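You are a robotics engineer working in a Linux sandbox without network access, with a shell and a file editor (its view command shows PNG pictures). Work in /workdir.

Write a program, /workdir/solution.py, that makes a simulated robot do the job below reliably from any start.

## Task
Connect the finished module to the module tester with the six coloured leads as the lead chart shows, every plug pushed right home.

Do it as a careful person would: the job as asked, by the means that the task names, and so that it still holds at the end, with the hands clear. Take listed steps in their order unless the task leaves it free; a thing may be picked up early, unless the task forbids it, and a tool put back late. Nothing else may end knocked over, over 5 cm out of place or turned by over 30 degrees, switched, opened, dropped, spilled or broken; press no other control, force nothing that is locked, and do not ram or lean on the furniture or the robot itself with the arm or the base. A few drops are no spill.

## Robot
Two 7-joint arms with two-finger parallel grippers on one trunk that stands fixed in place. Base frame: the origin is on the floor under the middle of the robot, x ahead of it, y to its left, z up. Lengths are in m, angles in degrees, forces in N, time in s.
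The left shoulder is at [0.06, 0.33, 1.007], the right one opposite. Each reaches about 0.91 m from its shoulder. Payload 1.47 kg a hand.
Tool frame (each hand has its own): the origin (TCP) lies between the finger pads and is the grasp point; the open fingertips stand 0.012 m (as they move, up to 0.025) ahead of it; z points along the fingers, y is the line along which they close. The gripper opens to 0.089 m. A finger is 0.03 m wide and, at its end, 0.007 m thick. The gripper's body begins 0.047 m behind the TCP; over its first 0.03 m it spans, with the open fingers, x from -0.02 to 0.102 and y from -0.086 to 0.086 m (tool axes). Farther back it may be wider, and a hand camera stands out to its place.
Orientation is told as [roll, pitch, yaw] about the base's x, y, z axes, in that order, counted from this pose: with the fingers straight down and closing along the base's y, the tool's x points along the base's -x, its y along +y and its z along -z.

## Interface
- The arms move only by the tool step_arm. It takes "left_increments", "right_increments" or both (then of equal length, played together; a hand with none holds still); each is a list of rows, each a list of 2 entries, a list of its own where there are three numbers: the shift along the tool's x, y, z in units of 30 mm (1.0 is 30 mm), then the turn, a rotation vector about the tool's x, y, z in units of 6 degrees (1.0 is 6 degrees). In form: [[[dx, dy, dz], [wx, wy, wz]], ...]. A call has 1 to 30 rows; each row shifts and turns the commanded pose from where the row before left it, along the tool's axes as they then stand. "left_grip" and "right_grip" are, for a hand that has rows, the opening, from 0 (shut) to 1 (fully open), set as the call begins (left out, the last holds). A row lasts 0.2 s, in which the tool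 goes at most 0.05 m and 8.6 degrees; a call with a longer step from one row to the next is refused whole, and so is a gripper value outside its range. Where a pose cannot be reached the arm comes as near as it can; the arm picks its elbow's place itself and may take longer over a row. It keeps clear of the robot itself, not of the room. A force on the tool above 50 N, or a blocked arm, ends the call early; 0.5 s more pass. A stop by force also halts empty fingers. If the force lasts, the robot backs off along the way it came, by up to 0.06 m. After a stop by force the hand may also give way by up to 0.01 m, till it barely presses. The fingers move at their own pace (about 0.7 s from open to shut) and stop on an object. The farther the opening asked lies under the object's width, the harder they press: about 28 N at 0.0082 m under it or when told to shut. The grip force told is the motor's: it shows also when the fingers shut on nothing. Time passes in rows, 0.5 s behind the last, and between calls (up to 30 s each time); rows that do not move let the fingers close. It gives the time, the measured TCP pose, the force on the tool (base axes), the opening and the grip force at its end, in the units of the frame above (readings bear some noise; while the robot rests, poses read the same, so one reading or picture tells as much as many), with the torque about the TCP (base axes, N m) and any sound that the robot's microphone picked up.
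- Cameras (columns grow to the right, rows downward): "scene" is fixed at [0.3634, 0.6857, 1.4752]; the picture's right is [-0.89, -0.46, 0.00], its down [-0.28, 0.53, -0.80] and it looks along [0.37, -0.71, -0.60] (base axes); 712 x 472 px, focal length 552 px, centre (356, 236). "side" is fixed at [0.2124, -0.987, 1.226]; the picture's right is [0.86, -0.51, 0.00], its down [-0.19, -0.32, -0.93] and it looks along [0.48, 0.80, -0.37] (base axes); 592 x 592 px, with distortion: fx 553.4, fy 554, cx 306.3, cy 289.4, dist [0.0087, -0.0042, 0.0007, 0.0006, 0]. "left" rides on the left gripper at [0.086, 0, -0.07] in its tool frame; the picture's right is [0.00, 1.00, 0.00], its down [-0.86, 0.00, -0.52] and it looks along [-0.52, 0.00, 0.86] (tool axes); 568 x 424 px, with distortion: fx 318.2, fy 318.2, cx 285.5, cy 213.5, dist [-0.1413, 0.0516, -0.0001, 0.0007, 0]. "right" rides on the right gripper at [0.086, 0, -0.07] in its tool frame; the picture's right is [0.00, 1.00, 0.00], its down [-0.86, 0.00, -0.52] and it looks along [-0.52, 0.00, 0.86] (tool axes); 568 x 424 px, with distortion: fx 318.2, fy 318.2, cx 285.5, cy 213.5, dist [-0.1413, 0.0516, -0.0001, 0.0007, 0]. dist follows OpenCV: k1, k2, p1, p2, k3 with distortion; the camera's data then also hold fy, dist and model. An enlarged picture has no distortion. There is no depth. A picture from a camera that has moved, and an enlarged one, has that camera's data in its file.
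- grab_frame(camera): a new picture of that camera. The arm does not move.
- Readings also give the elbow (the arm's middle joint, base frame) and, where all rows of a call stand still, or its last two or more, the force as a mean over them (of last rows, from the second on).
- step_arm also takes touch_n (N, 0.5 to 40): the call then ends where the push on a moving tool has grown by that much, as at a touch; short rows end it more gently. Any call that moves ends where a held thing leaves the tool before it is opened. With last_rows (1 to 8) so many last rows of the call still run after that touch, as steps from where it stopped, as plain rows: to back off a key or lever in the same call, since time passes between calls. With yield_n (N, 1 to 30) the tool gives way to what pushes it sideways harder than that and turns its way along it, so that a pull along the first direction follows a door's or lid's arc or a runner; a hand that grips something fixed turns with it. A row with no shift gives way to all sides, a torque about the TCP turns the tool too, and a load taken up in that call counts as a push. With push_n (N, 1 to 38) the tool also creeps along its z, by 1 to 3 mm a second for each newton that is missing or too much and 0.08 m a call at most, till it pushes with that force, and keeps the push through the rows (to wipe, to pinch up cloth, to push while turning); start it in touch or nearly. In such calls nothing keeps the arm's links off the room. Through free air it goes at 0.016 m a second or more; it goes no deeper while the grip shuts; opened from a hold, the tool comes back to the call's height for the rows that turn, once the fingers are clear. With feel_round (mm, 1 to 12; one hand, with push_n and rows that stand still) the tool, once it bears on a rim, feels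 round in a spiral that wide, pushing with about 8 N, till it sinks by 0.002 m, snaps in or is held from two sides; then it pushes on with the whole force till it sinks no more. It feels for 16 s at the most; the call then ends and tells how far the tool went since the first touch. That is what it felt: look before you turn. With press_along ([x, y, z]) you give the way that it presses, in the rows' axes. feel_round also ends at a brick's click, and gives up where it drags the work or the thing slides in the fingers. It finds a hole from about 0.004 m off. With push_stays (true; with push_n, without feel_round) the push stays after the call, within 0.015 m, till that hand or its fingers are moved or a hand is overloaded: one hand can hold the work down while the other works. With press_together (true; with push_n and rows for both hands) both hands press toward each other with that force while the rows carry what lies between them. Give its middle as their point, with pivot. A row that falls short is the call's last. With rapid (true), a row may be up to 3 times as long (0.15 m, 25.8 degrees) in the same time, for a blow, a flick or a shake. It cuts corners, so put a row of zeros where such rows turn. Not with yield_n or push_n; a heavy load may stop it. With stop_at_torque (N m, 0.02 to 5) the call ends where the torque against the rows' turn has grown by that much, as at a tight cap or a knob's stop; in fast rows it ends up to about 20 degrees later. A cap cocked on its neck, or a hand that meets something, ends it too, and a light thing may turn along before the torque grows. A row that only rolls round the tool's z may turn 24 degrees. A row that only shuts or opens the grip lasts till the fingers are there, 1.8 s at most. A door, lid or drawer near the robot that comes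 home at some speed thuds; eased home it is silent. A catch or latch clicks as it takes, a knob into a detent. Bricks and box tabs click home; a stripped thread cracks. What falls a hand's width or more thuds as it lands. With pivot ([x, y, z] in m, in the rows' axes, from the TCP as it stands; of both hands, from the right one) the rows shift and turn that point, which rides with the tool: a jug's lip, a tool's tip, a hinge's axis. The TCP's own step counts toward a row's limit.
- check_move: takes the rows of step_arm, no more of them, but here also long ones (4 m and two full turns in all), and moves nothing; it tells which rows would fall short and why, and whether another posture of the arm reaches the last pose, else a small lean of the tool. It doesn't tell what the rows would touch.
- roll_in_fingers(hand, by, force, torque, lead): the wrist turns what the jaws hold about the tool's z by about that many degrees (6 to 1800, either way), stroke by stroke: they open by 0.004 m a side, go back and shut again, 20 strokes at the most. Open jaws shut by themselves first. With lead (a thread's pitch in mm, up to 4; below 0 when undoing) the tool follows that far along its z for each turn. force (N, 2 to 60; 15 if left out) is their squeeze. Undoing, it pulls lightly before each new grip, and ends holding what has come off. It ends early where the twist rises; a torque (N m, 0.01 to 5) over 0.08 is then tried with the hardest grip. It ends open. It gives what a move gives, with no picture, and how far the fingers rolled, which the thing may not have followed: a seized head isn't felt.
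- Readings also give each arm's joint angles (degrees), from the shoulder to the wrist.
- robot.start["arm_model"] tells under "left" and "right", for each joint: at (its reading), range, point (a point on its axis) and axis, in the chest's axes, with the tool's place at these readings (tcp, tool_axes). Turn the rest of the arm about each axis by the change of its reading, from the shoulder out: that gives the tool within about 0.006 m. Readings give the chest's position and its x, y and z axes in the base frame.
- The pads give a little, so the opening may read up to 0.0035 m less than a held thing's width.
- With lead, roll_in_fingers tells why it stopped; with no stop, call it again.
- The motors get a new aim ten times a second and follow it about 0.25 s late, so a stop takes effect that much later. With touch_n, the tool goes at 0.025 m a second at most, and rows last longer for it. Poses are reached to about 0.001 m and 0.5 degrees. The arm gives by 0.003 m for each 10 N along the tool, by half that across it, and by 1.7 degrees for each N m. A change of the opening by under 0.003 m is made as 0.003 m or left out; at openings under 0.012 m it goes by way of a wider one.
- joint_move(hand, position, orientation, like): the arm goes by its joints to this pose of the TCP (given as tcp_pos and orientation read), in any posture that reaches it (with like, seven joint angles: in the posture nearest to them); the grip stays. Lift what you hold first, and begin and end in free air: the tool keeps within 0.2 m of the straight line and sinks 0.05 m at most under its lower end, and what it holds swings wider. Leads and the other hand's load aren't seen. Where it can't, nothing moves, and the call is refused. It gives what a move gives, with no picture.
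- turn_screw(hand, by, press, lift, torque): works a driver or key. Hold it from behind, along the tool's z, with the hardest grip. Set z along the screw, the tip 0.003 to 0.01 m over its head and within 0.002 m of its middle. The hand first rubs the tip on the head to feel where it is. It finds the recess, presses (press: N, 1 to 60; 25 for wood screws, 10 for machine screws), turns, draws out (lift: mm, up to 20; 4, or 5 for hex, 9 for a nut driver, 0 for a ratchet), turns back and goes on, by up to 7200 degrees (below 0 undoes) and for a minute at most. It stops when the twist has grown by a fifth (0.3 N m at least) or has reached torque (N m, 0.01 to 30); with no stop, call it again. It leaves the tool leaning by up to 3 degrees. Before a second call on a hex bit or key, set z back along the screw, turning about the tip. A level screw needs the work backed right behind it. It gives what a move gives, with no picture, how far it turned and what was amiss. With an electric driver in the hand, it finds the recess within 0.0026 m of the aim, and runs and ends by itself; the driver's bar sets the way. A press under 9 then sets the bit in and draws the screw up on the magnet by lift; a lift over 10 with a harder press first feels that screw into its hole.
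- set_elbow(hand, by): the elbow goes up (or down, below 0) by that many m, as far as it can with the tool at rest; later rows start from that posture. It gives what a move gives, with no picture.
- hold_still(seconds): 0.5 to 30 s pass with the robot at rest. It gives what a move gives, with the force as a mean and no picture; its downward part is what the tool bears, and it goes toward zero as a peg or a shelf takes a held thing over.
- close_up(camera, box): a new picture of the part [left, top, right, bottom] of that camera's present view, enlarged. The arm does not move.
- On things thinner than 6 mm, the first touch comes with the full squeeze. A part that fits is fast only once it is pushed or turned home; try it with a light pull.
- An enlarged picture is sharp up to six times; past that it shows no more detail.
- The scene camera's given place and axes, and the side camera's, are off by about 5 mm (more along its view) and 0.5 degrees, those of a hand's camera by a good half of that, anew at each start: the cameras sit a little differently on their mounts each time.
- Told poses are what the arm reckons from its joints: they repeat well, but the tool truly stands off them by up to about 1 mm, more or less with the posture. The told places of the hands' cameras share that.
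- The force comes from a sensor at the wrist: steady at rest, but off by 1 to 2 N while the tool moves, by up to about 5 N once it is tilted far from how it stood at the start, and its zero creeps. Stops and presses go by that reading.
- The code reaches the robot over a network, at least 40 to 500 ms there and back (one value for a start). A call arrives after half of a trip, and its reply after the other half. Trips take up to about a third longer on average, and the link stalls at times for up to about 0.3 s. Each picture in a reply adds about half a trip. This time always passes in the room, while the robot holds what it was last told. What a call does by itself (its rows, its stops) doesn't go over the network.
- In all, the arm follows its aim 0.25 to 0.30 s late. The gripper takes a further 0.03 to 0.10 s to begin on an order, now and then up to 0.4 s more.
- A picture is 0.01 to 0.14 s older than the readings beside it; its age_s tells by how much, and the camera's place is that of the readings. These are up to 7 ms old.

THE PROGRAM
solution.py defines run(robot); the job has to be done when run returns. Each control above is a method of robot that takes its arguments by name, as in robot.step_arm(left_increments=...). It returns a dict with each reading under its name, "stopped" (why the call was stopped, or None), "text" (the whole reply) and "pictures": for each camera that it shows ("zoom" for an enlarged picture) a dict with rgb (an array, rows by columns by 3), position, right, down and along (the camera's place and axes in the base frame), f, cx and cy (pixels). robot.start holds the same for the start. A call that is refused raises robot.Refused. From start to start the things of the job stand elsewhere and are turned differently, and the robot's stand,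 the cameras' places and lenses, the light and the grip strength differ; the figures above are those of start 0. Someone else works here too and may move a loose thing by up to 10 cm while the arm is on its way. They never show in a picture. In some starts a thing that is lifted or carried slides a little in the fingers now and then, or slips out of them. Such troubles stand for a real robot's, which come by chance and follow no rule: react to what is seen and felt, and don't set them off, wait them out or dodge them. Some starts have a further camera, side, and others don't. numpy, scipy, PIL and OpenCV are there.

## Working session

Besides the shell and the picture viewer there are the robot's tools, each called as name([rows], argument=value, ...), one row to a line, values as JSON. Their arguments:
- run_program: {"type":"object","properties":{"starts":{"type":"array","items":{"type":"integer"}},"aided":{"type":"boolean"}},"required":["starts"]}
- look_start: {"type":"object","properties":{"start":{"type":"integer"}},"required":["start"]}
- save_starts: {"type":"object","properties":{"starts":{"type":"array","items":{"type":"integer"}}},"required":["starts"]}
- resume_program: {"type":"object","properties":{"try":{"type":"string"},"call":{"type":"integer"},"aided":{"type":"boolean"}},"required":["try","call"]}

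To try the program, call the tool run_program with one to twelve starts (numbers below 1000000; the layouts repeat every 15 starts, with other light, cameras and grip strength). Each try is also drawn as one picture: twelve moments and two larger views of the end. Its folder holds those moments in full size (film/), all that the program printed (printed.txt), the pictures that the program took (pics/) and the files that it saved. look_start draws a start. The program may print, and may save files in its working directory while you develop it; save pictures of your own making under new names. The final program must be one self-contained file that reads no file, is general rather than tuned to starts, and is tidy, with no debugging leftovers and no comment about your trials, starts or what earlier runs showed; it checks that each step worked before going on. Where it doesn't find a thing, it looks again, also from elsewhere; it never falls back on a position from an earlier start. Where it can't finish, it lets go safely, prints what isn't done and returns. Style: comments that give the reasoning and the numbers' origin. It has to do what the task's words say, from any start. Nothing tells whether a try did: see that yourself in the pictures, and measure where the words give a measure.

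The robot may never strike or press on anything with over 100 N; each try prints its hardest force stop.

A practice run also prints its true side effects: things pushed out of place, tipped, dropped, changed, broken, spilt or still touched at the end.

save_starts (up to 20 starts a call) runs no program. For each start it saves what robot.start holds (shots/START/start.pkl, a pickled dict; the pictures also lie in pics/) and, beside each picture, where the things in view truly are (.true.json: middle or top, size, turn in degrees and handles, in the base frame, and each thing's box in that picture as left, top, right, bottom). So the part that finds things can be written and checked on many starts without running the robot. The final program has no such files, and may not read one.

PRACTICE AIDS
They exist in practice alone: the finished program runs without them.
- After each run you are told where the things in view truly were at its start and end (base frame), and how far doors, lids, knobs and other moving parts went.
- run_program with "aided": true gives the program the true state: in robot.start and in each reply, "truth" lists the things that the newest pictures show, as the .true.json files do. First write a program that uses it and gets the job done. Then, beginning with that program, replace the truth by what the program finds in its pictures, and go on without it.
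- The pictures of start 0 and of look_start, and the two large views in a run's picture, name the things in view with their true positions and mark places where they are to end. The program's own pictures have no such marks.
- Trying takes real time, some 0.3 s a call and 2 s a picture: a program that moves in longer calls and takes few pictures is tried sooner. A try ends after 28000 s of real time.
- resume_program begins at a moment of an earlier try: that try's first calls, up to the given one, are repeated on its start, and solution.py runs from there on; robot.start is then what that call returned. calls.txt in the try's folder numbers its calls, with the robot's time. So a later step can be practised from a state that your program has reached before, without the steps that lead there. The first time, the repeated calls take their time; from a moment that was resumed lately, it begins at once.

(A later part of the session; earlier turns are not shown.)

```bash
cd /workdir && cat src/d_plan.py
```

```text
# ---------------------------------------------------------------- planning the moves

FINGERTIP, FINGER_HALF, FINGER_THICK = 0.0248, 0.015, 0.007   # nearly shut: ahead of the TCP; half width
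LOOK_OPENING = 0.045     # wide enough to see a plug between the fingers
CARRY_HEIGHT = 0.075     # of a carried plug over the bench: it clears the seated ones by 15 mm
TRAVEL_HEIGHT = 0.19     # of the empty hand's TCP: its fingertips clear the module by 45 mm
CORD = 0.42              # a lead's length between its plugs
HOVER = 0.06             # the fingertips wait so far over a plug for the last look
DRAW_BACK = 0.025        # what stands out before the fingers; so far back, it is out from under any cord

# Where the fingers may take a plug -> its thickness there. "rear" leaves the body's front free to go
# into a socket; "cone" and "pin" serve where something lies or stands too near the body.
HOLDS = {"rear": 2 * PLUG_RADIUS, "body": 2 * PLUG_RADIUS, "cone": 0.007, "pin": 0.004}


def hand_hull(opening):
    """Points on the hand (tool frame), from its outline in front and side pictures.

    Each part is a row of cross sections: x from, x to, half width, z.
    """
    half = opening / 2
    parts = (((-0.015, 0.015, half + 0.007, FINGERTIP), (-0.015, 0.015, half + 0.014, 0.017),
              (-0.016, 0.016, half + 0.018, -0.022)),                                              # fingers
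             ((-0.008, 0.008, half + 0.018, -0.022), (-0.008, 0.008, 0.053 + 0.44 * opening, -0.043),
              (-0.008, 0.008, 0.052, -0.072)),                                                     # knuckles
             ((-0.022, 0.03, 0.048, -0.047), (-0.036, 0.036, 0.052, -0.085),
              (-0.04, 0.04, 0.046, -0.15), (-0.06, 0.06, 0.06, -0.3)),                             # body, wrist
             ((-0.057, -0.03, 0.018, -0.087), (-0.057, -0.03, 0.018, -0.13)),                      # front block
             ((0.07, 0.112, 0.022, -0.062), (0.03, 0.112, 0.022, -0.1)))                           # camera
    sections = np.vstack([np.linspace(a, b, 5) for part in parts for a, b in zip(part, part[1:])])
    return np.array([(x, y * width, z) for first, last, width, z in sections
                     for x in np.linspace(first, last, 3) for y in (-1, 0, 1)])


class Station:
    """The things that stand fixed: the bench's top, the two boxes, the chart, and the seated plugs."""

    def __init__(self, module, tester):
        self.boxes = {"module": module, "tester": tester}
        self.top = (module.middle[2] + tester.middle[2]) / 2 - SOCKET_HEIGHT
        self.gap = (module.sockets[-1] + tester.sockets[0]) / 2
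        self.seated = set()      # of (colour, kind of box)

    @property
    def lane(self):
        """Plugs travel along this x: a carried pin stays clear of the seated plugs' ends."""
        return min(box.sockets[:, 0].min() for box in self.boxes.values()) - 0.085

    def home(self, colour, kind):
        """The plug as it sits when pushed right home: its body's front against the socket."""
        box = self.boxes[kind]
        return Plug(colour, box.socket(CHART[colour][kind == "tester"]) - BODY_HALF * box.inward, box.yaw)

    def solids(self):
        """Each as a point on the socket axis' height, a yaw, and its extent (inward, left, up) from there."""
        module, tester = self.boxes.values()
        plugs = [self.home(*end) for end in self.seated]
        return [(tester.middle, tester.yaw, (0, -0.118, -SOCKET_HEIGHT), (0.205, 0.118, LID["tester"])),
                (module.middle, module.yaw, (0, -0.118, -SOCKET_HEIGHT), (0.04, 0.118, LID["module"])),
                (module.middle, module.yaw, (0.04, -0.115, -SOCKET_HEIGHT), (0.25, 0.115, 0.073)),
                (self.gap, 0.0, (0.28, -0.26, -SOCKET_HEIGHT), (0.4, 0.26, 0.45)),                 # the chart
                *((p.centre, p.yaw, (-0.03, -0.008, -0.008), (BODY_HALF, 0.008, 0.008)) for p in plugs)]

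    def clearance(self, points):
        gaps = []
        for origin, yaw, low, high in self.solids():
            local = (points - origin) @ np.column_stack([heading(yaw), heading(yaw + 90), UP])
            gaps.append(np.linalg.norm(np.maximum(np.maximum(low - local, local - high), 0), axis=-1).min())
        return min(gaps)

    def room(self, path, hull):
        """The least clearance of the hull's points (tool frame) as the hand follows the path."""
        poses = np.vstack([path[0], *[np.linspace(a, b, 7)[1:] for a, b in zip(path, path[1:])]])
        return self.clearance(np.vstack([each[:3] + hull @ axes_of(each).T for each in poses]))

    def hidden(self, view, arm):
        """The pixels that show a solid or a finger, and so not the bench."""
        mask = np.zeros(view.rgb.shape[:2], np.uint8)
        shapes = [origin + np.array(list(product(*zip(low, high)))) @ np.array([heading(yaw), heading(yaw + 90), UP])
                  for origin, yaw, low, high in self.solids()]
        half = arm.read("width") / 2
        tip = FINGERTIP - 0.013 * (half / 0.0445) ** 2       # the fingers draw back as they open
        for side in (-1, 1):
            finger = np.array([(x, side * (half + y), z) for x in (-0.016, 0.016)
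                               for y, z in ((0, tip), (0.014, tip), (0, -0.05), (0.045, -0.05))])
            shapes.append(arm.aim[:3] + finger @ axes_of(arm.aim).T)
        for corners in shapes:
            if np.all((corners - view.at) @ view.axes[:, 2] > 0.01):
                cv2.fillConvexPoly(mask, cv2.convexHull(np.int32(view.project(corners))), 1)
        return cv2.dilate(mask, np.ones((5, 5), np.uint8)) > 0

    def resting_places(self, colour, partner):
        """Where a plug may be laid down before the boxes, but not under a seated plug's cord.

        A cord keeps the bend at its middle, so it lies like two legs on a hinge. The plug is laid in
        line with its leg, as far as a hand can then take it; else it would swing there when let go.
        """
        sockets = np.vstack([box.sockets for box in self.boxes.values()])
        taken = [self.home(*end).centre[1] for end in self.seated]
        places = []
        for y, back in product(self.gap[1] + np.arange(-0.35, 0.351, 0.007), (0.05, 0.06, 0.07, 0.085)):
            front = sockets[np.argsort(abs(sockets[:, 1] - y))[:2], 0].min()
            yaw = np.degrees(np.arcsin(np.clip((y - partner[1]) / CORD, -0.4, 0.4)))
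            if all(abs(y - other) > 0.025 for other in taken):
                places.append(Plug(colour, [front - back, y, self.top + PLUG_RADIUS], yaw))
        return places


class Grip:
    """A way to take a plug and to bring it to a goal.

    backward: the hand faces against the pin, which lets it tilt far and so reach far.
    tilt: counted from the plug, whose cord may hold its tail up or down.
    lean: about the plug's axis, to keep the knuckles off a box that stands beside the plug.
    """

    def __init__(self, arm, plug, hold, backward, tilt, lean):
        self.arm, self.plug, self.hold, self.backward, self.tilt, self.lean = arm, plug, hold, backward, tilt, lean
        self.thickness = HOLDS[hold]
        self.opening = max(self.thickness + 0.005, 0.012)
        self.yaw = arm.wound(plug.yaw + 180 * backward, plug.centre)
        # The fingers go down until their lowest corner meets the bench, so far past the plug's axis:
        slant, slope = np.radians(abs(lean)), np.radians(max(abs(tilt), 1))
        depth = (PLUG_RADIUS - (self.opening / 2 + FINGER_THICK) * np.sin(slant)) / np.cos(slant)
        # The plug's middle lies so far from that corner, toward the pad's other corner:
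        sign = 1 if tilt >= 0 else -1
        if hold == "rear":       # the body's front stands 6 mm out of the fingers
            ahead = 2 * FINGER_HALF * np.cos(slope) - BODY_HALF + 0.006
        elif hold == "body":     # the stretch where the pads touch the body is centred on it
            overlap = max(depth, 0.002)
            ahead = (min(overlap / np.tan(slope), 2 * FINGER_HALF) - overlap * np.tan(slope)) / 2
        else:                    # the pads pass 4 mm from the body's end
            ahead = FINGER_HALF + sign * (1 if backward == (hold == "pin") else -1) * (FINGER_HALF + BODY_HALF + 0.004)
        self.held = (np.array([sign * FINGER_HALF, 0, FINGERTIP])      # the plug's middle in the tool frame
                     + np.array([sign * ahead, 0, depth]) @ axes_of(pose(np.zeros(3), 0, tilt)))
        turn = Rotation.from_matrix(plug.axes) * Rotation.from_euler("ZXY", [180 * backward, lean, -tilt], degrees=True)
        axes = turn.as_matrix() @ FINGERS_DOWN
        self.grasp = pose_from(plug.centre - axes @ self.held, turn, self.yaw)
        down = axes[2, 1] * axes[:, 1] - UP                            # the steepest way along the pads
        self.down = down / np.linalg.norm(down)
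        self.hover = shifted(self.grasp, -HOVER * self.down)

    def note(self, plug):
        """Take over how this plug sits in the hand as it stands."""
        axes = axes_of(self.arm.aim)
        self.held = (plug.centre - self.arm.aim[:3]) @ axes
        x, _, z = (-1 if self.backward else 1) * plug.along @ axes
        self.tilt = np.degrees(np.arctan2(z, -x))

    def hand_for(self, centre, yaw, tilt, lean=0.0):
        """The hand's pose that puts the held plug's middle at centre."""
        turned = pose(np.zeros(3), yaw, tilt, lean)
        return shifted(turned, centre - axes_of(turned) @ self.held)

    def hand_at(self, goal, shift=0.0):
        return self.hand_for(goal.centre + shift, self.yaw + wrap(goal.yaw - self.plug.yaw), self.tilt)

    def hull(self):
        """The shut hand with the plug in it."""
        along = heading(180 * self.backward) @ axes_of(pose(np.zeros(3), 0, self.tilt))
        return np.vstack([hand_hull(self.thickness), self.held + np.outer([-0.025, BODY_HALF, PIN_TIP], along)])

    def is_clear(self, station, neighbours, margin):
        """Whether the hand gets down to the plug without meeting a solid or landing on another loose plug."""
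        half = self.opening / 2 + FINGER_THICK
        tips = np.array([(x, y, FINGERTIP) for x in np.linspace(-FINGER_HALF, FINGER_HALF, 7)
                         for y in np.linspace(-half, half, 7)]) @ axes_of(self.grasp).T + self.grasp[:3]
        bodies = [other.centre + s * other.along for other in neighbours for s in np.linspace(-0.012, 0.009, 6)]
        return (all(np.linalg.norm((tips - point)[:, :2], axis=1).min() > 0.004 + margin for point in bodies)
                and station.room([self.hover, self.grasp], hand_hull(self.opening)) > margin
                and station.room([self.hover], hand_hull(LOOK_OPENING)) > margin)

    def side_view(self, station):
        """A pose that looks at the plug as the hover does, but from round its axis; None if there is no room."""
        for lean in sorted((self.lean + more for more in (24, -24)), key=abs) + [self.lean + 14, self.lean - 14]:
            other = Grip(self.arm, self.plug, self.hold, self.backward, self.tilt, lean)
            at = shifted(other.hover, -0.02 * other.down)
            if self.arm.reaches(at) and station.room([at, self.hover], hand_hull(LOOK_OPENING)) > 0.003:
                return at
        return None

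    def carry(self, station, goal):
        """The way from the grasp to the goal, or None: a little back, up, to the lane, along it, and on."""
        height = station.top + CARRY_HEIGHT
        seating = goal.centre[2] > station.top + SOCKET_HEIGHT / 2
        # A cord that lay over the pin would be lifted with it, and end up pinched in the socket.
        draws = (0.0015 * UP - share * DRAW_BACK * heading(self.plug.yaw) for share in (1, 0.5))
        drawn = next((shift for shift in draws if station.room([shifted(self.grasp, shift)], self.hull()) > 0.005), 0 * UP)
        raised = self.plug.centre + drawn + self.down * (height - self.plug.centre[2]) / self.down[2]
        back = max((goal.centre[0] - station.lane) / goal.along[0], 0.095 * seating)
        lift = (height - goal.centre[2]) * UP
        over = self.hand_at(goal, lift - back * goal.along)
        if seating:
            over[4] -= 18                    # the pin dips, so that the camera sees the plug against the bench
            end = [over, self.hand_at(goal, -0.036 * goal.along), self.hand_at(goal)]
        else:
            end = [over, self.hand_at(goal, lift), self.hand_at(goal)]
        # On a long way the plug leads its cord along the lane; else the cord's stiff loop would be
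        # pushed over the bench's edge and draw the other plug after it.
        way = goal.centre[1] - raised[1]
        turn = wrap(75 * np.sign(way) - self.plug.yaw)
        leads = not seating and abs(way) > 0.15 and abs(turn) < 125
        for share in (1.0, 0.6, 0.3) * int(leads) + (0.0,):
            path = [shifted(self.grasp, drawn), shifted(self.grasp, raised - self.plug.centre)]
            if share or raised[0] > station.lane + 0.03:
                stops = [raised[1]] + [goal.centre[1] - 0.07 * np.sign(way)] * bool(share)
                path += [self.hand_for([station.lane, y, height], self.yaw + share * turn, self.tilt, lean)
                         for y, lean in zip(stops, (self.lean, 0.0))]
            path += end
            if (all(self.arm.reaches(at) and abs(self.arm.wound(at[3], at[:3]) - at[3]) < 1 for at in path)
                    and station.room(path[1:-1], self.hull()) > 0.005
                    and station.room(path[-2:], hand_hull(self.opening)) > 0.002):
                return path
        return None


def grips(station, arms, plug, holds, neighbours=(), margin=0.004):
    """The grips that are in reach and clear of everything, the firmest first."""
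    forward, backward = (10, 0, -10, 20), (0, 10, -10, -20, -30, -40, -50)
    found = []
    for arm, hold in product(arms, holds):
        if hold == "rear":
            ways, leans = [(False, tilt) for tilt in (4, 10, 16)], (0, 7)
        else:
            # The pads' lowest corner must be where the pin is; behind the cone it can still catch the cord.
            ways = [(turned, tilt) for turned, tilts in enumerate((forward, backward)) for tilt in tilts
                    if hold == "body" or abs(tilt) <= 10 and (hold == "cone" or tilt * (0.5 - turned) >= 0)]
            leans = (0, 7, 12, 16, 20, 23) + (26, 29) * (hold == "body")
        for turned, tilt in ways:
            options = (Grip(arm, plug, hold, bool(turned), tilt, side * lean) for lean in leans for side in (1, -1))
            found += islice((g for g in options if arm.reaches(g.grasp) and arm.reaches(g.hover)
                             and g.is_clear(station, neighbours, margin)), 1)
    # Only a hand that faces backward can turn a plug's pin toward the middle as far as it likes.
    return sorted(found, key=lambda g: 2 * abs(g.lean) + 0.3 * abs(g.tilt) - 15 * g.backward
                  + 20 * (g.hold == "rear") + 60 * (g.hold in ("cone", "pin")) + 20 * abs(g.arm.shoulder[1] - plug.centre[1]))
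```

```bash
cd /workdir && sed -n 1,330p src/e_job.py
```

```text
# ---------------------------------------------------------------- the job

KINDS = ("module", "tester")
OTHER = {"module": "tester", "tester": "module"}
SLACK = 0.38             # two plugs of a lead may be so far apart without pulling the cord taut
TRAIL = 0.22             # a plug that is dragged by the cord trails at least so far behind the other
SNAG = 7                 # N: well over a dragged lead's pull, under the 9 that unseat a plug
FEEL = 10                # N: brings a pin two thirds of the way in, and does not twist the plug if the pin misses
PUSHES = (13, 17, 20)    # N: a plug snaps home at 12 to 16; from about 22 the tester slides
SIDE_STIFFNESS = 1500    # N/m of the outstretched arm across a push
OUT = 0.0015             # a plug that stands out more is not home; before it snaps it stands out 3 mm or more
PATIENCE = 1800          # s: about twice what the job takes when nothing goes wrong


class Job:
    def __init__(self, robot):
        self.arms = [Arm(robot, "left"), Arm(robot, "right")]
        self.station = None
        self.labels = {}                                     # kind of box -> the map of the labels on its top
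        self.loose = {colour: [] for colour in CHART}        # the plugs on the bench, as last seen
        self.last_seen = {}                                  # colour -> where to look first for a lost plug
        self.doubted = []                                    # what passed for a plug from afar, but not from close by
        self.cords = None                                    # a map of the cords, from the last look down
        self.failures = Counter()                            # (end, hold, backward) -> failed tries since a move worked
        self.done = set()                                    # the (colour, kind of box) that were seen right home

    # ------------------------------------------------------------ getting about

    def route(self, arm, target):
        """An empty hand's way to a pose; large turns are made over the bench's front, where the wrist is free."""
        if np.linalg.norm((target - arm.aim)[:3]) < 0.04 and np.abs(target - arm.aim)[3:].max() < 15:
            return [target]
        start, over = (arm.drawn_in(shifted(at, max(self.station.top + TRAVEL_HEIGHT - at[2], 0) * UP))
                       for at in (arm.aim, target))
        if abs(target[3] - start[3]) < 40:
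            return [start, over, target]
        front = [np.r_[min(at[0], self.station.lane + 0.05), at[1:]] for at in (start, over)]
        return [start, *front, over, target]

    def park(self, arm):
        """Out of the other arm's way, and back into the known posture, from which the arm drifts as it works."""
        for nudge in ((0, 0, 0), (-0.04, 0, 0.04), (0, 0.06 * arm.side, 0.04), (-0.06, 0.06 * arm.side, 0.06)):
            if arm.parked:
                return
            if any(nudge):
                arm.go(shifted(arm.aim, nudge))
            arm.go(*self.route(arm, arm.park_pose))
            # A move by the joints may sink by 50 mm, so it has to begin well over the boxes.
            if arm.aim[2] > self.station.top + TRAVEL_HEIGHT + 0.02:
                with suppress(Trouble):
                    arm.reset_posture()
            log('  NOTE park', nudge, arm.aim, arm.read('joint angles'), arm.reply['stopped']) if not arm.parked else 0
        if not arm.parked:
            raise Trouble(f"the {arm.name} arm cannot be parked")

    def give_room(self, arm=None):
        for other in self.arms:
            if other is not arm:
                self.park(other)

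    def go_to(self, arm, target, opening):
        """Bring an empty hand to a pose; if its posture does not allow that, once more from the known one."""
        self.give_room(arm)
        if not arm.go(*self.route(arm, target), opening=opening, settle=2):
            log('  NOTE go_to', arm.aim, target, arm.read('joint angles'), arm.reply['stopped'])
            self.park(arm)
            arm.must_go(*self.route(arm, target), opening=opening, settle=2)

    # ------------------------------------------------------------ looking

    def over_box(self, arm, box):
        """A pose from which the labels on the box's top are seen in the middle of the picture."""
        return arm.drawn_in(pose(box.middle - 0.04 * box.inward + 0.15 * UP, box.yaw, 12))

    def set_up(self):
        for arm in self.arms:
            arm.reset_posture()
        boxes = []
        for arm, kind in zip(self.arms, KINDS):
            box = measure_box(arm, kind)
            boxes.append(box)
            # Most of what lies right before a box is bare bench.
            back, across = np.meshgrid(np.arange(0.02, 0.12, 0.004), np.arange(-0.1, 0.1, 0.004))
            arm.must_go(pose(box.middle - 0.12 * box.inward + 0.16 * UP, box.yaw, 0), settle=1)
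            view = arm.look()
            patch = box.middle - back[..., None] * box.inward + across[..., None] * box.left - SOCKET_HEIGHT * UP
            arm.bench_tint = np.median(tint_and_light(view.sample(view.project(patch)))[0], axis=(0, 1))
            arm.must_go(self.over_box(arm, box), settle=3)
            self.labels[kind] = lid_map(arm.look(), box)
            arm.must_go(arm.park_pose)
            arm.reset_posture()
        self.station = Station(*boxes)

    def check_box(self, kind):
        """See whether a box has slid, as the light tester does at a hard push or pull. Tells whether it has."""
        arm, box = self.arms[KINDS.index(kind)], self.station.boxes[kind]
        self.park(arm)                       # the same posture as at first has the same errors
        self.go_to(arm, self.over_box(arm, box), WIDE_OPEN)
        found = follow_box(arm.look(), box, self.labels[kind])
        log('  NOTE box', kind, (found.middle - box.middle) * 1000, round(found.yaw - box.yaw, 2))
        if np.linalg.norm(found.sockets - box.sockets, axis=1).max() < 0.001:
            return False
        self.station.boxes[kind] = found
        return True

    def bench_map(self, arm, view, middle, half_size, height=PLUG_RADIUS):
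        middle = np.array([*middle[:2], self.station.top + height])
        return BenchMap(view, self.station.hidden(view, arm), middle, half_size)

    def look_down(self, place, turn=0):
        """Look down on a part of the bench, and note the cords there. Gives the view and its map."""
        # The arm on that side does it, but near the middle one that is already out will do.
        arm = min(self.arms, key=lambda arm: abs(place[1] - arm.shoulder[1]) + 0.25 * arm.parked)
        yaw = bearing(place - arm.shoulder) + turn * arm.side
        self.go_to(arm, arm.drawn_in(pose([*(place - 0.08 * heading(yaw))[:2], self.station.top + 0.24], yaw, 8)), WIDE_OPEN)
        view = arm.look()
        self.cords = self.bench_map(arm, view, place, 0.2, 0.025)      # near the boxes they hang about so high
        return view, self.bench_map(arm, view, place, 0.2)

    def survey(self, place, turn=0):
        """Note the loose plugs on a part of the bench."""
        view, bench = self.look_down(place, turn)
        for colour in filter(self.open_ends, CHART):
            seen = [p for p in self.loose[colour] if not bench.shows(p)]
            for score, rough in bench.plugs(colour):
                plug, quality = fit_plug([view], rough, (0.006, 0.004, 0.0005, 12, 2))
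                plug.trust = score + quality / 2 - 0.4 * any(plug.is_near(p, 0.015) for p in self.doubted)
                log('  seen', colour, plug.centre, round(plug.yaw), round(score, 2), round(quality, 2), true(plug))
                if plug.trust > 1.1 and bench.shows(plug) and self.station.clearance(plug.centre) > 0.004:
                    seen = [p for p in seen if not plug.is_near(p, 0.014)] + [plug]
            self.loose[colour] = sorted(seen, key=lambda p: -p.trust - 0.3 * p.fresh)[:len(self.open_ends(colour))]
        return bench

    def places_to_search(self):
        """Views that between them cover the bench before and beside the boxes."""
        module, tester = self.station.boxes.values()
        return [box.middle + inward * box.inward + side * across * box.left
                for box, side in ((module, 1), (tester, -1))
                for inward, across in ((-0.09, -0.03), (-0.03, 0.24), (0.17, 0.24))]

    def find(self, colour):
        """The lead's loose plugs; if some are missing, look where they should be, then all over, from two sides."""
        near = self.last_seen.get(colour, self.station.gap)
        places = [near] + sorted(self.places_to_search(), key=lambda place: np.linalg.norm(place - near))
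        for turn, place in product((0, 50), places):
            if len(self.loose[colour]) >= len(self.open_ends(colour)):
                break
            self.survey(place, turn)
        return self.loose[colour]

    def look_closely(self, grip):
        """From two sides, which shows how high it lies and how it is tilted: the plug as it lies now, or None."""
        arm, expected = grip.arm, grip.plug
        side = grip.side_view(self.station)
        views = []
        if side is not None and arm.can_follow([*self.route(arm, side), grip.hover]):
            self.go_to(arm, side, LOOK_OPENING)
            views.append(arm.look_at(expected.centre, 0.06))
            arm.must_go(grip.hover, settle=2)
        else:
            self.go_to(arm, grip.hover, LOOK_OPENING)
        views.append(arm.look_at(expected.centre, 0.06))
        bench = self.bench_map(arm, views[-1], expected.centre, 0.06)
        plug, quality = place_plug(views, expected, [p for _, p in bench.plugs(expected.colour)])
        log('  hover', len(views), 'q', round(quality, 2), 'moved', (plug.centre - expected.centre) @ expected.axes * 1000, round(wrap(plug.yaw - expected.yaw)), 'rise', round(plug.rise, 1), 'z', round((plug.centre[2] - self.station.top) * 1000, 1), true(plug))
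        draw(views, plug, 'hover', expected, [p for _, p in bench.plugs(expected.colour)])
        return plug if quality > 0.5 and filling(views[-1], plug) > 0.35 else None

    def check_hold(self, grip):
        """Measure how the plug now sits in the fingers, and correct the grip by it."""
        arm = grip.arm
        expected = Plug(grip.plug.colour, arm.aim[:3] + axes_of(arm.aim) @ grip.held, arm.aim[3], arm.aim[4] - grip.tilt)
        view = arm.look_at(expected.centre, 0.04)
        plug, quality = place_held_plug(view, expected)
        slid = (plug.centre - expected.centre) @ expected.axes
        log('  in hand', slid * 1000, 'rise', round(plug.rise - expected.rise, 1), 'yaw', round(plug.yaw - expected.yaw, 1), 'q', round(quality, 2), arm.read('width'), true(plug))
        draw([view], plug, 'hand', expected)
        if quality < 0.6 or slid[0] < -0.004 or abs(plug.rise - expected.rise) > 10:
            raise Trouble(f"the {plug.colour} plug sits badly in the fingers")
        grip.note(plug)

    def check_socket(self, arm, colour, kind):
        """Find the socket's hole between the fingers, and give the plug's home as this posture of the arm has it."""
        box, home = self.station.boxes[kind], self.station.home(colour, kind)
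        socket = home.centre + BODY_HALF * home.along
        view = arm.look_at(socket, 0.04)
        rays = find_rings(view, socket, box.left, 0.018, 0.016, 0.0003, reach=0.006, least=0.75) - view.at
        offsets = view.at + rays * (socket[2] - view.at[2]) / rays[:, 2:] - socket
        draw([view], home, 'socket', home)
        log('  socket', offsets @ home.axes * 1000)
        if len(offsets) != 1:
            return home
        if np.linalg.norm(offsets[0]) > 0.004:               # more than the arm errs: the box has slid
            self.station.boxes[kind] = Box(kind, box.middle + offsets[0], box.yaw)
            return self.station.home(colour, kind)
        return home.moved(np.array([0, offsets[0] @ box.left, 0, 0, 0]))

    def gap_at(self, arm, home):
        """How far a plug stands out from home; None if it is not in its socket.

        The hand is turned aside, so that its camera looks down nearly along the box's front.
        """
        target = arm.drawn_in(pose(home.centre + 0.12 * UP, home.yaw + 60 * arm.side, 0))
        if np.linalg.norm((target - arm.aim)[:3]) < 0.1 and arm.aim[2] > target[2] - 0.01:
            arm.must_go(target, opening=LOOK_OPENING, settle=2)
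        else:
            self.go_to(arm, target, LOOK_OPENING)
        view = arm.look_at(home.centre, 0.05)
        plug = slide_plug(view, home, np.arange(-0.016, 0.004, 0.0004), np.linspace(-0.003, 0.003, 13))
        plug, quality = fit_plug([view], plug, (0.001, 0.001, 0.0005, 1.5, 1.5), rough=False)
        gap = (home.centre - plug.centre) @ home.along
        log('  seat', home.colour, 'gap', round(gap * 1000, 2), 'q', round(quality, 2), 'fill', round(filling(view, plug), 2), true(plug))
        draw([view], plug, 'seat', home)
        return gap if quality > 0.45 and filling(view, plug) > 0.3 else None

    # ------------------------------------------------------------ handling

    def neighbours(self, plug):
        return [other for other in chain(*self.loose.values()) if other is not plug]

    def take(self, grip):
        """From the hover: go down until the fingertips are past the plug's axis or meet the bench, and grip."""
        arm = grip.arm
        arm.must_go(grip.hover, opening=grip.opening)
        near = shifted(grip.grasp, -0.004 * grip.down)
        # A cord that hangs in the way gives at a few newtons more.
        if arm.go(near, step=0.005, touch_n=3) or ((near - arm.aim)[:3] @ grip.down > 0.003
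                                                    and arm.go(near, step=0.003, touch_n=3)):
            arm.go(shifted(grip.grasp, 0.001 * grip.down), step=0.001, touch_n=2)
        short = (grip.grasp - arm.aim)[:3] @ grip.down
        arm.go(shifted(arm.aim, -0.0005 * grip.down))
        # The pads give a little; a cord caught with the plug would add 4 mm. Beside the cone the cord itself will do.
        if short < 0.0065 and max(0.002, (grip.thickness - 0.003) * (grip.hold != "cone")) < arm.grip(0.0) < grip.thickness + 0.0015:
            log('  took: short', round(short * 1000, 1), arm.read('width'))
            grip.note(grip.plug)
            return
        log('  missed: short', round(short * 1000, 1), arm.read('width'))
        arm.grip(grip.opening + 0.003)
        arm.go(grip.hover)
        raise Trouble(f"the {grip.plug.colour} plug was not gripped cleanly")

    def pick_up(self, grip, goal):
        """Go over the plug, look again, and take it. Gives the grip as it was made."""
        arm, colour = grip.arm, grip.plug.colour
        plug = self.look_closely(grip)
        self.loose[colour].remove(grip.plug)
        if plug is None or not plug.is_near(grip.plug, 0.025):
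            # If one plug has moved, the other may have too.
            self.loose[colour] = []
            self.doubted += [grip.plug] * (plug is None)
            raise Trouble(f"the {colour} plug is not where it was seen")
        self.loose[colour].append(plug)
        options = grips(self.station, [arm], plug, [grip.hold], self.neighbours(plug), margin=0.002)
        for other in sorted(options, key=lambda other: abs(other.tilt - grip.tilt) + 2 * abs(other.lean)):
            path = other.backward == grip.backward and abs(other.yaw - grip.yaw) < 45 and other.carry(self.station, goal)
            if (path and self.station.room([arm.aim, other.hover], hand_hull(LOOK_OPENING)) > 0.002
                    and arm.can_follow([other.hover, other.grasp, *path])):
                self.take(other)
                self.loose[colour].remove(plug)
                other.path = path
                return other
        raise Trouble(f"the {colour} plug needs another grip")

    def carry(self, grip, *path, **options):
        arm = grip.arm
        arrived = arm.go(*path, touch_n=SNAG, **options)
        if arm.read("width") < 0.0015:
            raise Trouble(f"the {grip.plug.colour} plug slipped out of the fingers")
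        if not arrived:
            log('  NOTE carry', arm.aim, arm.read('ft_force'), arm.reply['stopped'])
            raise Trouble(f"the {grip.plug.colour} plug did not get there")

    def lay_down(self, grip, down):
        """Lower the hand to this pose or until the plug bears on something, let go and draw the hand up."""
        arm = grip.arm
        if arm.go(shifted(down, -0.012 * grip.down), touch_n=SNAG / 2):
            arm.go(shifted(down, 0.001 * grip.down), step=0.002, touch_n=2)
        log('  laid', round((arm.aim - down)[2] * 1000, 1), bool(arm.reply['stopped']))
        arm.grip(grip.opening + 0.004)
        arm.go(shifted(arm.aim, -HOVER * grip.down))

    def put_back(self, grip):
        """After a mishap: take the plug back the way it came, which also frees a cord that has caught."""
        arm, colour = grip.arm, grip.plug.colour
        if arm.read("width") > 0.0015:
            legs = [np.linalg.norm([a - arm.aim[:3], b - arm.aim[:3], a - b], axis=1) @ (1, 1, -1)
                    for a, b in zip(np.array(grip.path)[:, :3], np.array(grip.path)[1:, :3])]
            passed = int(np.argmin(legs))
            if passed == 0 or arm.go(*grip.path[passed:0:-1], touch_n=SNAG):
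                down = grip.path[0]
            else:
                down = arm.aim
            held = down[:3] + axes_of(down) @ grip.held
            self.lay_down(grip, shifted(down, grip.down * (self.station.top + PLUG_RADIUS - held[2]) / grip.down[2]))
        self.loose[colour] = []
        self.last_seen[colour] = arm.aim[:3]

    def press(self, arm, home, force, rows, aside=(0, 0, 0), **options):
        """Push along the socket's axis. Tells whether the plug was heard to snap home."""
        arm.send([shifted(arm.aim, aside)] * rows, push_n=force,
                 press_along=(home.along @ axes_of(arm.aim)).tolist(), **options)
        log(f'  press {force}:', (arm.aim[:3] - home.centre) @ home.axes * 1000, extra(arm.reply), np.array(arm.read('ft_force')) @ home.axes)
        return "heard: snap" in arm.reply["text"]

    def push_home(self, grip, home):
        """With the pin in its hole: push until the plug snaps home, ease off, let go and draw the fingers up.

        The arm is stiffest along its length, so a push also loads the pin from the side, which
        would jam it. Each stage therefore gives way to the side load that is to be expected.
        """
        arm, given = grip.arm, np.zeros(3)
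        for force in PUSHES:
            load = np.array(arm.read("ft_force"))
            push = -load @ home.along
            aside = (load + push * home.along) * force / max(push, PUSHES[0]) / SIDE_STIFFNESS
            given += aside
            if arm.read("width") < PLUG_RADIUS or self.press(arm, home, force, 10, aside):
                break
        if arm.read("width") > PLUG_RADIUS:      # the arm has given by some mm, and would spring forward
            self.press(arm, home, 1, 8, -given)
        arm.grip(grip.opening + 0.002)
        back = shifted(arm.aim, -0.002 * home.along)
        arm.must_go(back, shifted(back, 0.03 * UP), step=0.015)
        arm.go(arm.drawn_in(pose([*arm.aim[:2], home.centre[2] + 0.12], arm.aim[3], 5)))

    def plug_in(self, grip, kind):
        arm, colour = grip.arm, grip.plug.colour
        pin, tilt = PIN_TIP - BODY_HALF, grip.tilt
```

```bash
cd /workdir && sed -n 331,700p src/e_job.py; cat src/z_debug.py; cat lg.py
```

```text
        self.carry(grip, *grip.path[:-2], settle=2)
        self.check_hold(grip)
        home = self.station.home(colour, kind)
        self.carry(grip, grip.hand_at(home, -(pin + 0.02) * home.along), settle=2)
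        home = self.check_socket(arm, colour, kind)
        self.carry(grip, grip.hand_at(home, -(pin + 0.003) * home.along), step=0.004, settle=2)
        self.press(arm, home, FEEL, 3, feel_round=4)
        short = (grip.hand_at(home) - arm.aim)[:3] @ home.along
        log('  felt: short', (grip.hand_at(home) - arm.aim)[:3] @ home.axes * 1000)
        if short > 0.0105:                   # a pin that bears on the front is 16 mm short
            arm.go(shifted(arm.aim, -0.03 * home.along), step=0.003, touch_n=2 * SNAG)
            raise Trouble(f"the {colour} plug did not go into the {kind}")
        self.station.seated.add((colour, kind))
        # Held askew by a degree or two, the pin binds. Let go of, the plug lines up with its socket.
        grip = Grip(arm, home.moved(np.array([-short, 0, 0, 0, 0])), "rear", False, tilt, 0)
        arm.grip(grip.opening)
        arm.go(grip.grasp, touch_n=3)
        arm.grip(0.0)
        self.push_home(grip, home)

    def make_sure(self, arm, colour, kind):
        """Look at a plug in its socket, and push it again as long as it stands out."""
        end = colour, kind
        self.done.discard(end)
        for tries_left in (2, 1, 0):
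            gap = self.gap_at(arm, self.station.home(*end))
            if (gap is None or not -0.0025 < gap < OUT) and tries_left and self.check_box(kind):
                gap = self.gap_at(arm, self.station.home(*end))
            home = self.station.home(*end)
            self.station.seated.discard(end)
            self.last_seen[colour] = home.centre - 0.06 * home.along
            if gap is None:
                raise Trouble(f"the {colour} plug is not in the {kind}")
            plug = home.moved(np.array([-gap, 0, 0, 0, 0]))
            options = grips(self.station, [arm], plug, ["rear"], margin=0.002)
            if gap >= OUT and not (options and tries_left):
                self.loose[colour].append(plug)              # so it will be taken out and put in anew
                raise Trouble(f"the {colour} plug does not go right home in the {kind}")
            self.station.seated.add(end)
            if gap < OUT:
                self.done.add(end)
                return
            self.go_to(arm, options[0].hover, options[0].opening)
            self.take(options[0])
            self.push_home(options[0], home)

    def move(self, plug, end, goals=None):
        """Bring the plug of this end to the first of the resting places that an arm can manage, or,
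        if none are given, into its socket. Tells whether there was a way."""
        colour, kind = plug.colour, None if goals else end
        self.last_seen[colour] = plug.centre
        if not plug.fresh:                   # look for it again before anything is planned
            self.loose[colour].remove(plug)
            self.find(colour)
            return True
        holds = ["rear"] if kind else ["body", "rear", "cone", "pin"]
        found = grips(self.station, self.arms, plug, holds, self.neighbours(plug))
        found = sorted((g for g in found if self.failures[end, bool(kind), g.hold, g.backward] < 2),
                       key=lambda g: self.failures[end, bool(kind), g.hold, g.backward])
        if not found:
            return False
        ways = ((grip, goal, path) for goal in goals or [self.station.home(colour, end)]
                for grip in found if (path := grip.carry(self.station, goal)))
        for grip, goal, path in islice(ways, 12):
            arm = grip.arm
            self.give_room(arm)
            if arm.can_follow([*self.route(arm, grip.hover), grip.grasp, *path]):
                break
            log('  cannot', arm.name, grip.backward, grip.tilt, grip.lean, round(grip.yaw))
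        else:
            return False
        log(f"@{self.clock():.0f}s", plug.colour, (plug.centre - self.station.gap)[:2], round(plug.yaw), '->', kind or ((goal.centre - self.station.gap)[:2], round(goal.yaw), round(1000 * goal.room)), arm.name, grip.hold, 'back' if grip.backward else 'fwd', grip.tilt, grip.lean)
        self.failures[end, bool(kind), grip.hold, grip.backward] += 1        # until it has worked
        grip = self.pick_up(grip, goal)
        # Cords are springy and brush each other, so any plug may shift from here on.
        for other in chain(*self.loose.values()):
            other.fresh = False
        for other in self.loose[colour]:
            pull = other.centre - goal.centre
            if np.linalg.norm(pull) > TRAIL + 0.1:           # it will be dragged along
                other.centre, other.trust = goal.centre + pull * (TRAIL + 0.1) / np.linalg.norm(pull), 1.2
        try:
            if kind:
                self.plug_in(grip, kind)
            else:
                self.carry(grip, *grip.path[:-1])
                grip.down = -UP
                self.lay_down(grip, grip.path[-1])
                goal.fresh = False
                self.loose[colour].append(goal)
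        except Trouble:
            if (colour, kind) not in self.station.seated:
                self.put_back(grip)
            raise
        if kind:
            self.make_sure(arm, colour, kind)
        self.failures.clear()
        self.park(arm)
        return True

    # ------------------------------------------------------------ what to do next

    def open_ends(self, colour):
        return [kind for kind in KINDS if (colour, kind) not in self.station.seated]

    def ends(self, colour):
        """Which loose plug goes to which box: the left one to the module, so that the cord gets no loop."""
        plugs, kinds = list(self.find(colour)), self.open_ends(colour)
        if len(plugs) < len(kinds):
            raise Stuck(f"a plug of the {colour} lead was not found")
        if len(plugs) == 2:
            a, b = plugs
            side_by_side = a.is_near(b, 0.1) and a.along @ b.along > 0.7
            plugs.sort(key=lambda p: -p.centre @ (a.axes[:, 1] if side_by_side else heading(90)))
        return dict(zip(kinds, plugs))

    def free_places(self, plug, partner, cost, look_near=None):
        """Resting places, the best first: with room from the other cords, and at a y that costs little.

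        The cost is told as the room (m) that it is worth. Up to 30 mm count; nearer to the boxes than
        70 mm, a plug that swings round gets hard to take.
        """
        if look_near is not None:
            self.look_down(np.array([self.station.lane, look_near, self.station.top]))
        room, given = self.cords.room_for(plug.colour), []

        def worth(place):
            # A cord right under the tail would tip the plug; the farther back it crosses, the less it does.
            place.room = min(self.cords.least_along(room, place, first, last) + more
                             for first, last, more in ((-0.021, BODY_HALF, 0), (-0.04, -0.021, 0.004), (-0.06, -0.04, 0.014)))
            return min(place.room, 0.03) - 0.15 * max(0.07 - self.station.clearance(place.centre), 0) - cost(place.centre[1])

        places = [place for place in self.station.resting_places(plug.colour, partner) if cost(place.centre[1]) < np.inf
                  and not any(place.is_near(other, 0.045) for other in self.neighbours(plug))]
        for place in sorted(places, key=worth, reverse=True):
            if not any(place.is_near(other, 0.009) for other in given):
                given.append(place)
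                yield place

    def is_handy(self, place, home):
        """Whether a plug that lay there could be taken and put into its socket."""
        return any(grip.carry(self.station, home) for grip in grips(self.station, self.arms, place, ["rear"]))

    def clear_the_way(self, colour, later):
        """Move later leads' plugs out from where this lead's cord will lie. Tells whether it moved one."""
        left, right = (self.station.home(colour, kind).centre for kind in KINDS)
        for other in later:
            if len(self.open_ends(colour)) < 2 or not any(
                    right[1] - 0.045 < p.centre[1] < left[1] + 0.045 and p.centre[0] < left[0] for p in self.loose[other]):
                continue
            ends, homes = self.ends(other), {kind: self.station.home(other, kind) for kind in KINDS}
            side = np.sign(np.mean([p.centre[1] for p in ends.values()]) - (left[1] + right[1]) / 2)
            edge = left[1] + 0.07 if side > 0 else right[1] - 0.07
            # The end that belongs on that side goes first: into its socket, or at least before it.
            for kind, plug in sorted(ends.items(), key=lambda end: side * KINDS.index(end[0])):
                if side * (homes[kind].centre[1] - edge) > 0 and self.move(plug, kind):
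                    return True
                wanted = side * max(side * homes[kind].centre[1] - 0.04, side * edge + 0.015)
                places = self.free_places(plug, ends.get(OTHER[kind], homes[OTHER[kind]]).centre, look_near=wanted,
                                          cost=lambda y: 0.3 * abs(y - wanted) if side * (y - edge) > 0 else np.inf)
                if side * (wanted - plug.centre[1]) > 0.04 and self.move(plug, kind, places):
                    return True
        return False

    def hand_over(self, kind, ends, homes):
        """The lead lies off to one side: bring this end to the middle, where both arms reach.

        It has to lie well inside the other end's socket. The other plug trails after it, and must
        not be drawn under the plugs that are seated on that side.
        """
        side = 1 if kind == "tester" else -1
        outermost = max(side * self.station.home(*end).centre[1] for end in self.station.seated or [(ends[kind].colour, kind)])

        def cost(y):
            if side * (homes[OTHER[kind]].centre[1] - y) < 0.03:
                return np.inf
            return 0.05 * abs(y) + 0.2 * max(outermost + 0.06 - TRAIL - side * y, 0)

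        places = self.free_places(ends[kind], ends[OTHER[kind]].centre, cost, self.station.gap[1] + 0.04 * side)
        return self.move(ends[kind], kind, (place for place in islice(places, 30) if self.is_handy(place, homes[kind]))) \
            or self.move(ends[kind], kind, self.free_places(ends[kind], ends[OTHER[kind]].centre, cost))

    def lay_handy(self, kind, ends, homes):
        """Lay a plug where it can be taken for its socket: on its own side of the other end, and within the cord's reach."""
        side = 1 if kind == "module" else -1
        plug, home, partner = ends[kind], homes[kind], ends.get(OTHER[kind], homes[OTHER[kind]]).centre
        middle = (plug.centre[1] + home.centre[1]) / 2

        def cost(y):
            return 0.05 * abs(y - middle) if 0.03 < side * (y - partner[1]) < SLACK - 0.07 else np.inf

        return self.move(plug, kind, (place for place in self.free_places(plug, partner, cost, middle)
                                      if not place.is_near(plug, 0.01) and self.is_handy(place, home)))

    def advance(self, colour):
        """Make one move toward connecting a lead."""
        ends, homes = self.ends(colour), {kind: self.station.home(colour, kind) for kind in KINDS}

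        def span(kind):
            """How far the other loose plug would lie from this end's socket, on its own side."""
            side = 1 if kind == "tester" else -1
            other = ends.get(OTHER[kind])
            if other is None:
                return 0.1
            return np.linalg.norm(other.centre - homes[kind].centre) * (side * (other.centre - homes[kind].centre)[1] > 0.015)

        # First an end that does not drag the other about; then the one nearer the robot, else the
        # other's cord would be laid across it.
        ready = sorted((kind for kind in ends if 0 < span(kind) < SLACK),
                       key=lambda kind: (span(kind) > TRAIL + 0.03, ends[kind].centre[0]))
        for kind in ready:
            if self.move(ends[kind], kind) or self.lay_handy(kind, ends, homes):
                return
        if not ready:
            for kind in sorted(ends, key=lambda kind: -abs(ends[kind].centre[1] - homes[kind].centre[1])):
                if self.hand_over(kind, ends, homes):
                    return
        # A plug that cannot be taken where it lies may come free when the other end is drawn to its socket.
        if not any(self.move(ends[kind], kind) for kind in ends if kind not in ready):
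            raise Stuck(f"no plug of the {colour} lead can be taken")

    def clock(self):
        return max(arm.reply["clock"] for arm in self.arms)

    def note_trouble(self, trouble):
        print(f"Looking again: {trouble}.")
        log('  TROUBLE', trouble)

    def connect(self, colour, later):
        """Work on one lead until both its plugs are in, or nothing helps."""
        self.failures.clear()
        stuck = 0
        for step in range(30):
            if not self.open_ends(colour) or stuck == 2 or self.clock() > PATIENCE:
                return
            try:
                if any(arm.strained for arm in self.arms):
                    for arm, kind in zip(self.arms, KINDS):
                        arm.strained = False
                        self.check_box(kind)
                if step >= 12 or not self.clear_the_way(colour, later):
                    self.advance(colour)
            except Trouble as trouble:
                self.note_trouble(trouble)
                if isinstance(trouble, Stuck):
                    stuck += 1
                    self.loose[colour] = []
                    self.failures.clear()

    def order(self):
        """The leads before the boxes first, from the middle outward; of two that cross, the upper one first."""
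        overlaps = Counter()
        for place in self.places_to_search():
            bench = self.survey(place)
            overlaps.update({pair: bench.lies_over(*pair) for pair in permutations(TINTS, 2)})
        waiting = sorted(CHART, key=lambda colour: np.mean(
            [abs(p.centre[1] - self.station.gap[1]) for p in self.loose[colour]] or [1.0]))
        # The lead with the shortest span ends up inside the other cords' arcs, so it must precede them.
        order = [min(CHART, key=lambda c: np.linalg.norm(np.subtract(*[self.station.home(c, k).centre for k in KINDS])))]
        waiting.remove(order[0])
        order.append(waiting.pop(0))
        # The clearest place to hand a plug over lies before the module's innermost free socket, so
        # that socket's lead comes last. The tester's side goes first, while its front is still empty.
        last = min(waiting, key=lambda colour: self.station.home(colour, "module").centre[1])
        waiting.sort(key=lambda c: (c == last, any(p.centre[1] > self.station.gap[1] for p in self.loose[c])))
        while waiting:
            free = [c for c in waiting if all(overlaps[o, c] <= overlaps[c, o] + 3 for o in waiting)]
            order.append((free or waiting)[0])
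            waiting.remove(order[-1])
        return order

    def inspect(self):
        """Go along the sockets once more: later work may have pulled at a cord."""
        for arm, kind in zip(self.arms, KINDS):
            with suppress(Trouble):
                self.check_box(kind)
            for colour in sorted(CHART, key=lambda colour: self.station.home(colour, kind).centre[1]):
                try:
                    self.make_sure(arm, colour, kind)
                except Trouble as trouble:
                    self.note_trouble(trouble)

    def work(self):
        try:
            self.set_up()
        except Trouble as trouble:
            self.note_trouble(trouble)
            self.set_up()
        order = self.order()
        for _ in range(3):
            for place, colour in enumerate(order):
                self.connect(colour, order[place + 1:])
            log('@0s inspect')
            self.inspect()
            if len(self.done) == 2 * len(CHART) or self.clock() > PATIENCE:
                return


def run(robot):
    job = Job(robot)
    start_debug(robot)
    try:
        job.work()
    except Trouble as trouble:
        print(f"Giving up: {trouble}.")
    for arm in job.arms:
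        with suppress(Trouble):
            if job.station:
                job.park(arm)
    missing = [f"{colour} in {CHART[colour][KINDS.index(kind)]}" for colour, kind in product(CHART, KINDS)
               if (colour, kind) not in job.done]
    print(f"Not done: {', '.join(missing)}." if missing else "All twelve plugs were seen right home.")


DEBUG = True
import os, time, re, pickle
np.set_printoptions(precision=3, suppress=True, linewidth=200)
_n = [0]; _truth = [None]
def start_debug(robot):
    class Spy:
        def __init__(s, f): s.f = f
        def __call__(s, **k):
            r = s.f(**k)
            if r.get('truth') is not None and r.get('pictures'): _truth[0] = r['truth']
            if 'heard:' in r['text'] and 'push_n' not in k: log('  NOTE heard', re.search(r'heard: (.*)', r['text']).group(1), r['clock'])
            return r
    for n in ('grab_frame', 'close_up', 'step_arm'):
        try: setattr(robot, n, Spy(getattr(robot, n)))
        except Exception as e: log('nospy', e)
def true_of(plug):
    t = _truth[0]
    if not t: return None
    if isinstance(t, dict): t = t.get('things', [])
    c = [x for x in t if x['name'] == plug.colour + ' test plug']
    if not c: return None
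    x = min(c, key=lambda x: np.linalg.norm(np.array(x['centre']) - plug.centre))
    return x if np.linalg.norm(np.array(x['centre']) - plug.centre) < 0.04 else None
def true(plug):
    x = true_of(plug)
    if x is None: return ''
    return f"TRUE {((np.array(x['centre']) - plug.centre - 0.003 * plug.along) @ plug.axes * 1000).round(1)} {round(wrap(x['yaw'] + 90 - plug.yaw))} tilt {x.get('tilt')} vs {round(plug.rise)}"
def log(*a):
    with open('log.txt', 'a') as f: print(*a, file=f)
def extra(reply):
    t = reply['text']; m = re.search(r'first touch: (\[.*?\])', t); h = re.search(r'heard: (.*)', t); s = reply['stopped'] or ''
    return (f"went {m.group(1)} " if m else '') + f"heard {h and h.group(1)} " + ('' if 'it sank and bears' in s else s)
def draw(views, plug, name, expected=None, more=None):
    _n[0] += 1; ims = []
    if expected is not None:
        keep = ('at', 'axes', 'focal', 'centre', 'dist', 'bench_tint')
        pickle.dump(([{**{k: getattr(v, k) for k in keep}, 'rgb': v.rgb.astype('u1')} for v in views], expected.__dict__, [p.__dict__ for p in more or []], true_of(plug)), open(f'd{_n[0]:03d}_{name}_{plug.colour}.pkl', 'wb'))
    for view in views:
        im = view.rgb.astype('u1').copy()
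        for u in view.project(plug.place(outline(view, plug)[0])):
            cv2.circle(im, tuple(int(round(c)) for c in u), 1, (255, 0, 255), -1)
        cv2.putText(im, str(_n[0]), (5, 30), 0, 1, (255, 255, 0), 2)
        ims.append(cv2.resize(im, (im.shape[1] * 424 // im.shape[0], 424)))
    im = np.hstack([i[:, i.shape[1] // 4:-i.shape[1] // 4] for i in ims]) if len(ims) > 1 else ims[0]
    cv2.putText(im, str(_n[0]), (5, 30), 0, 1, (255, 255, 0), 2)
    cv2.imwrite(f'd{_n[0]:03d}_{name}_{plug.colour}.jpg', im[..., ::-1])
    log(f'  [d{_n[0]}]')
import sys,re
# usage: lg.py dir [full|from to]
t=open(sys.argv[1]+'/log.txt').read(); mode=sys.argv[2] if len(sys.argv)>2 else 'brief'
for blk in t.split('\n@'):
    L=blk.split('\n')
    if mode=='brief': keep=[L[0]]+[l.strip()[:110] for l in L[1:] if re.match(r'  (TROUBLE|cannot|FINAL|NOTE)',l)]+re.findall(r'\[d\d+\]',blk)[:1]
    else:
        try: tt=float(L[0].split('s')[0])
        except: tt=0
        if len(sys.argv)>3 and not float(sys.argv[2])<=tt<=float(sys.argv[3]): continue
        keep=[l.strip()[:170] for l in L if mode!='full' or not l.startswith('  seen')]
    if keep and not keep[0].startswith('  seen'): print(re.sub(r' +',' ',' | '.join(keep)))
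```

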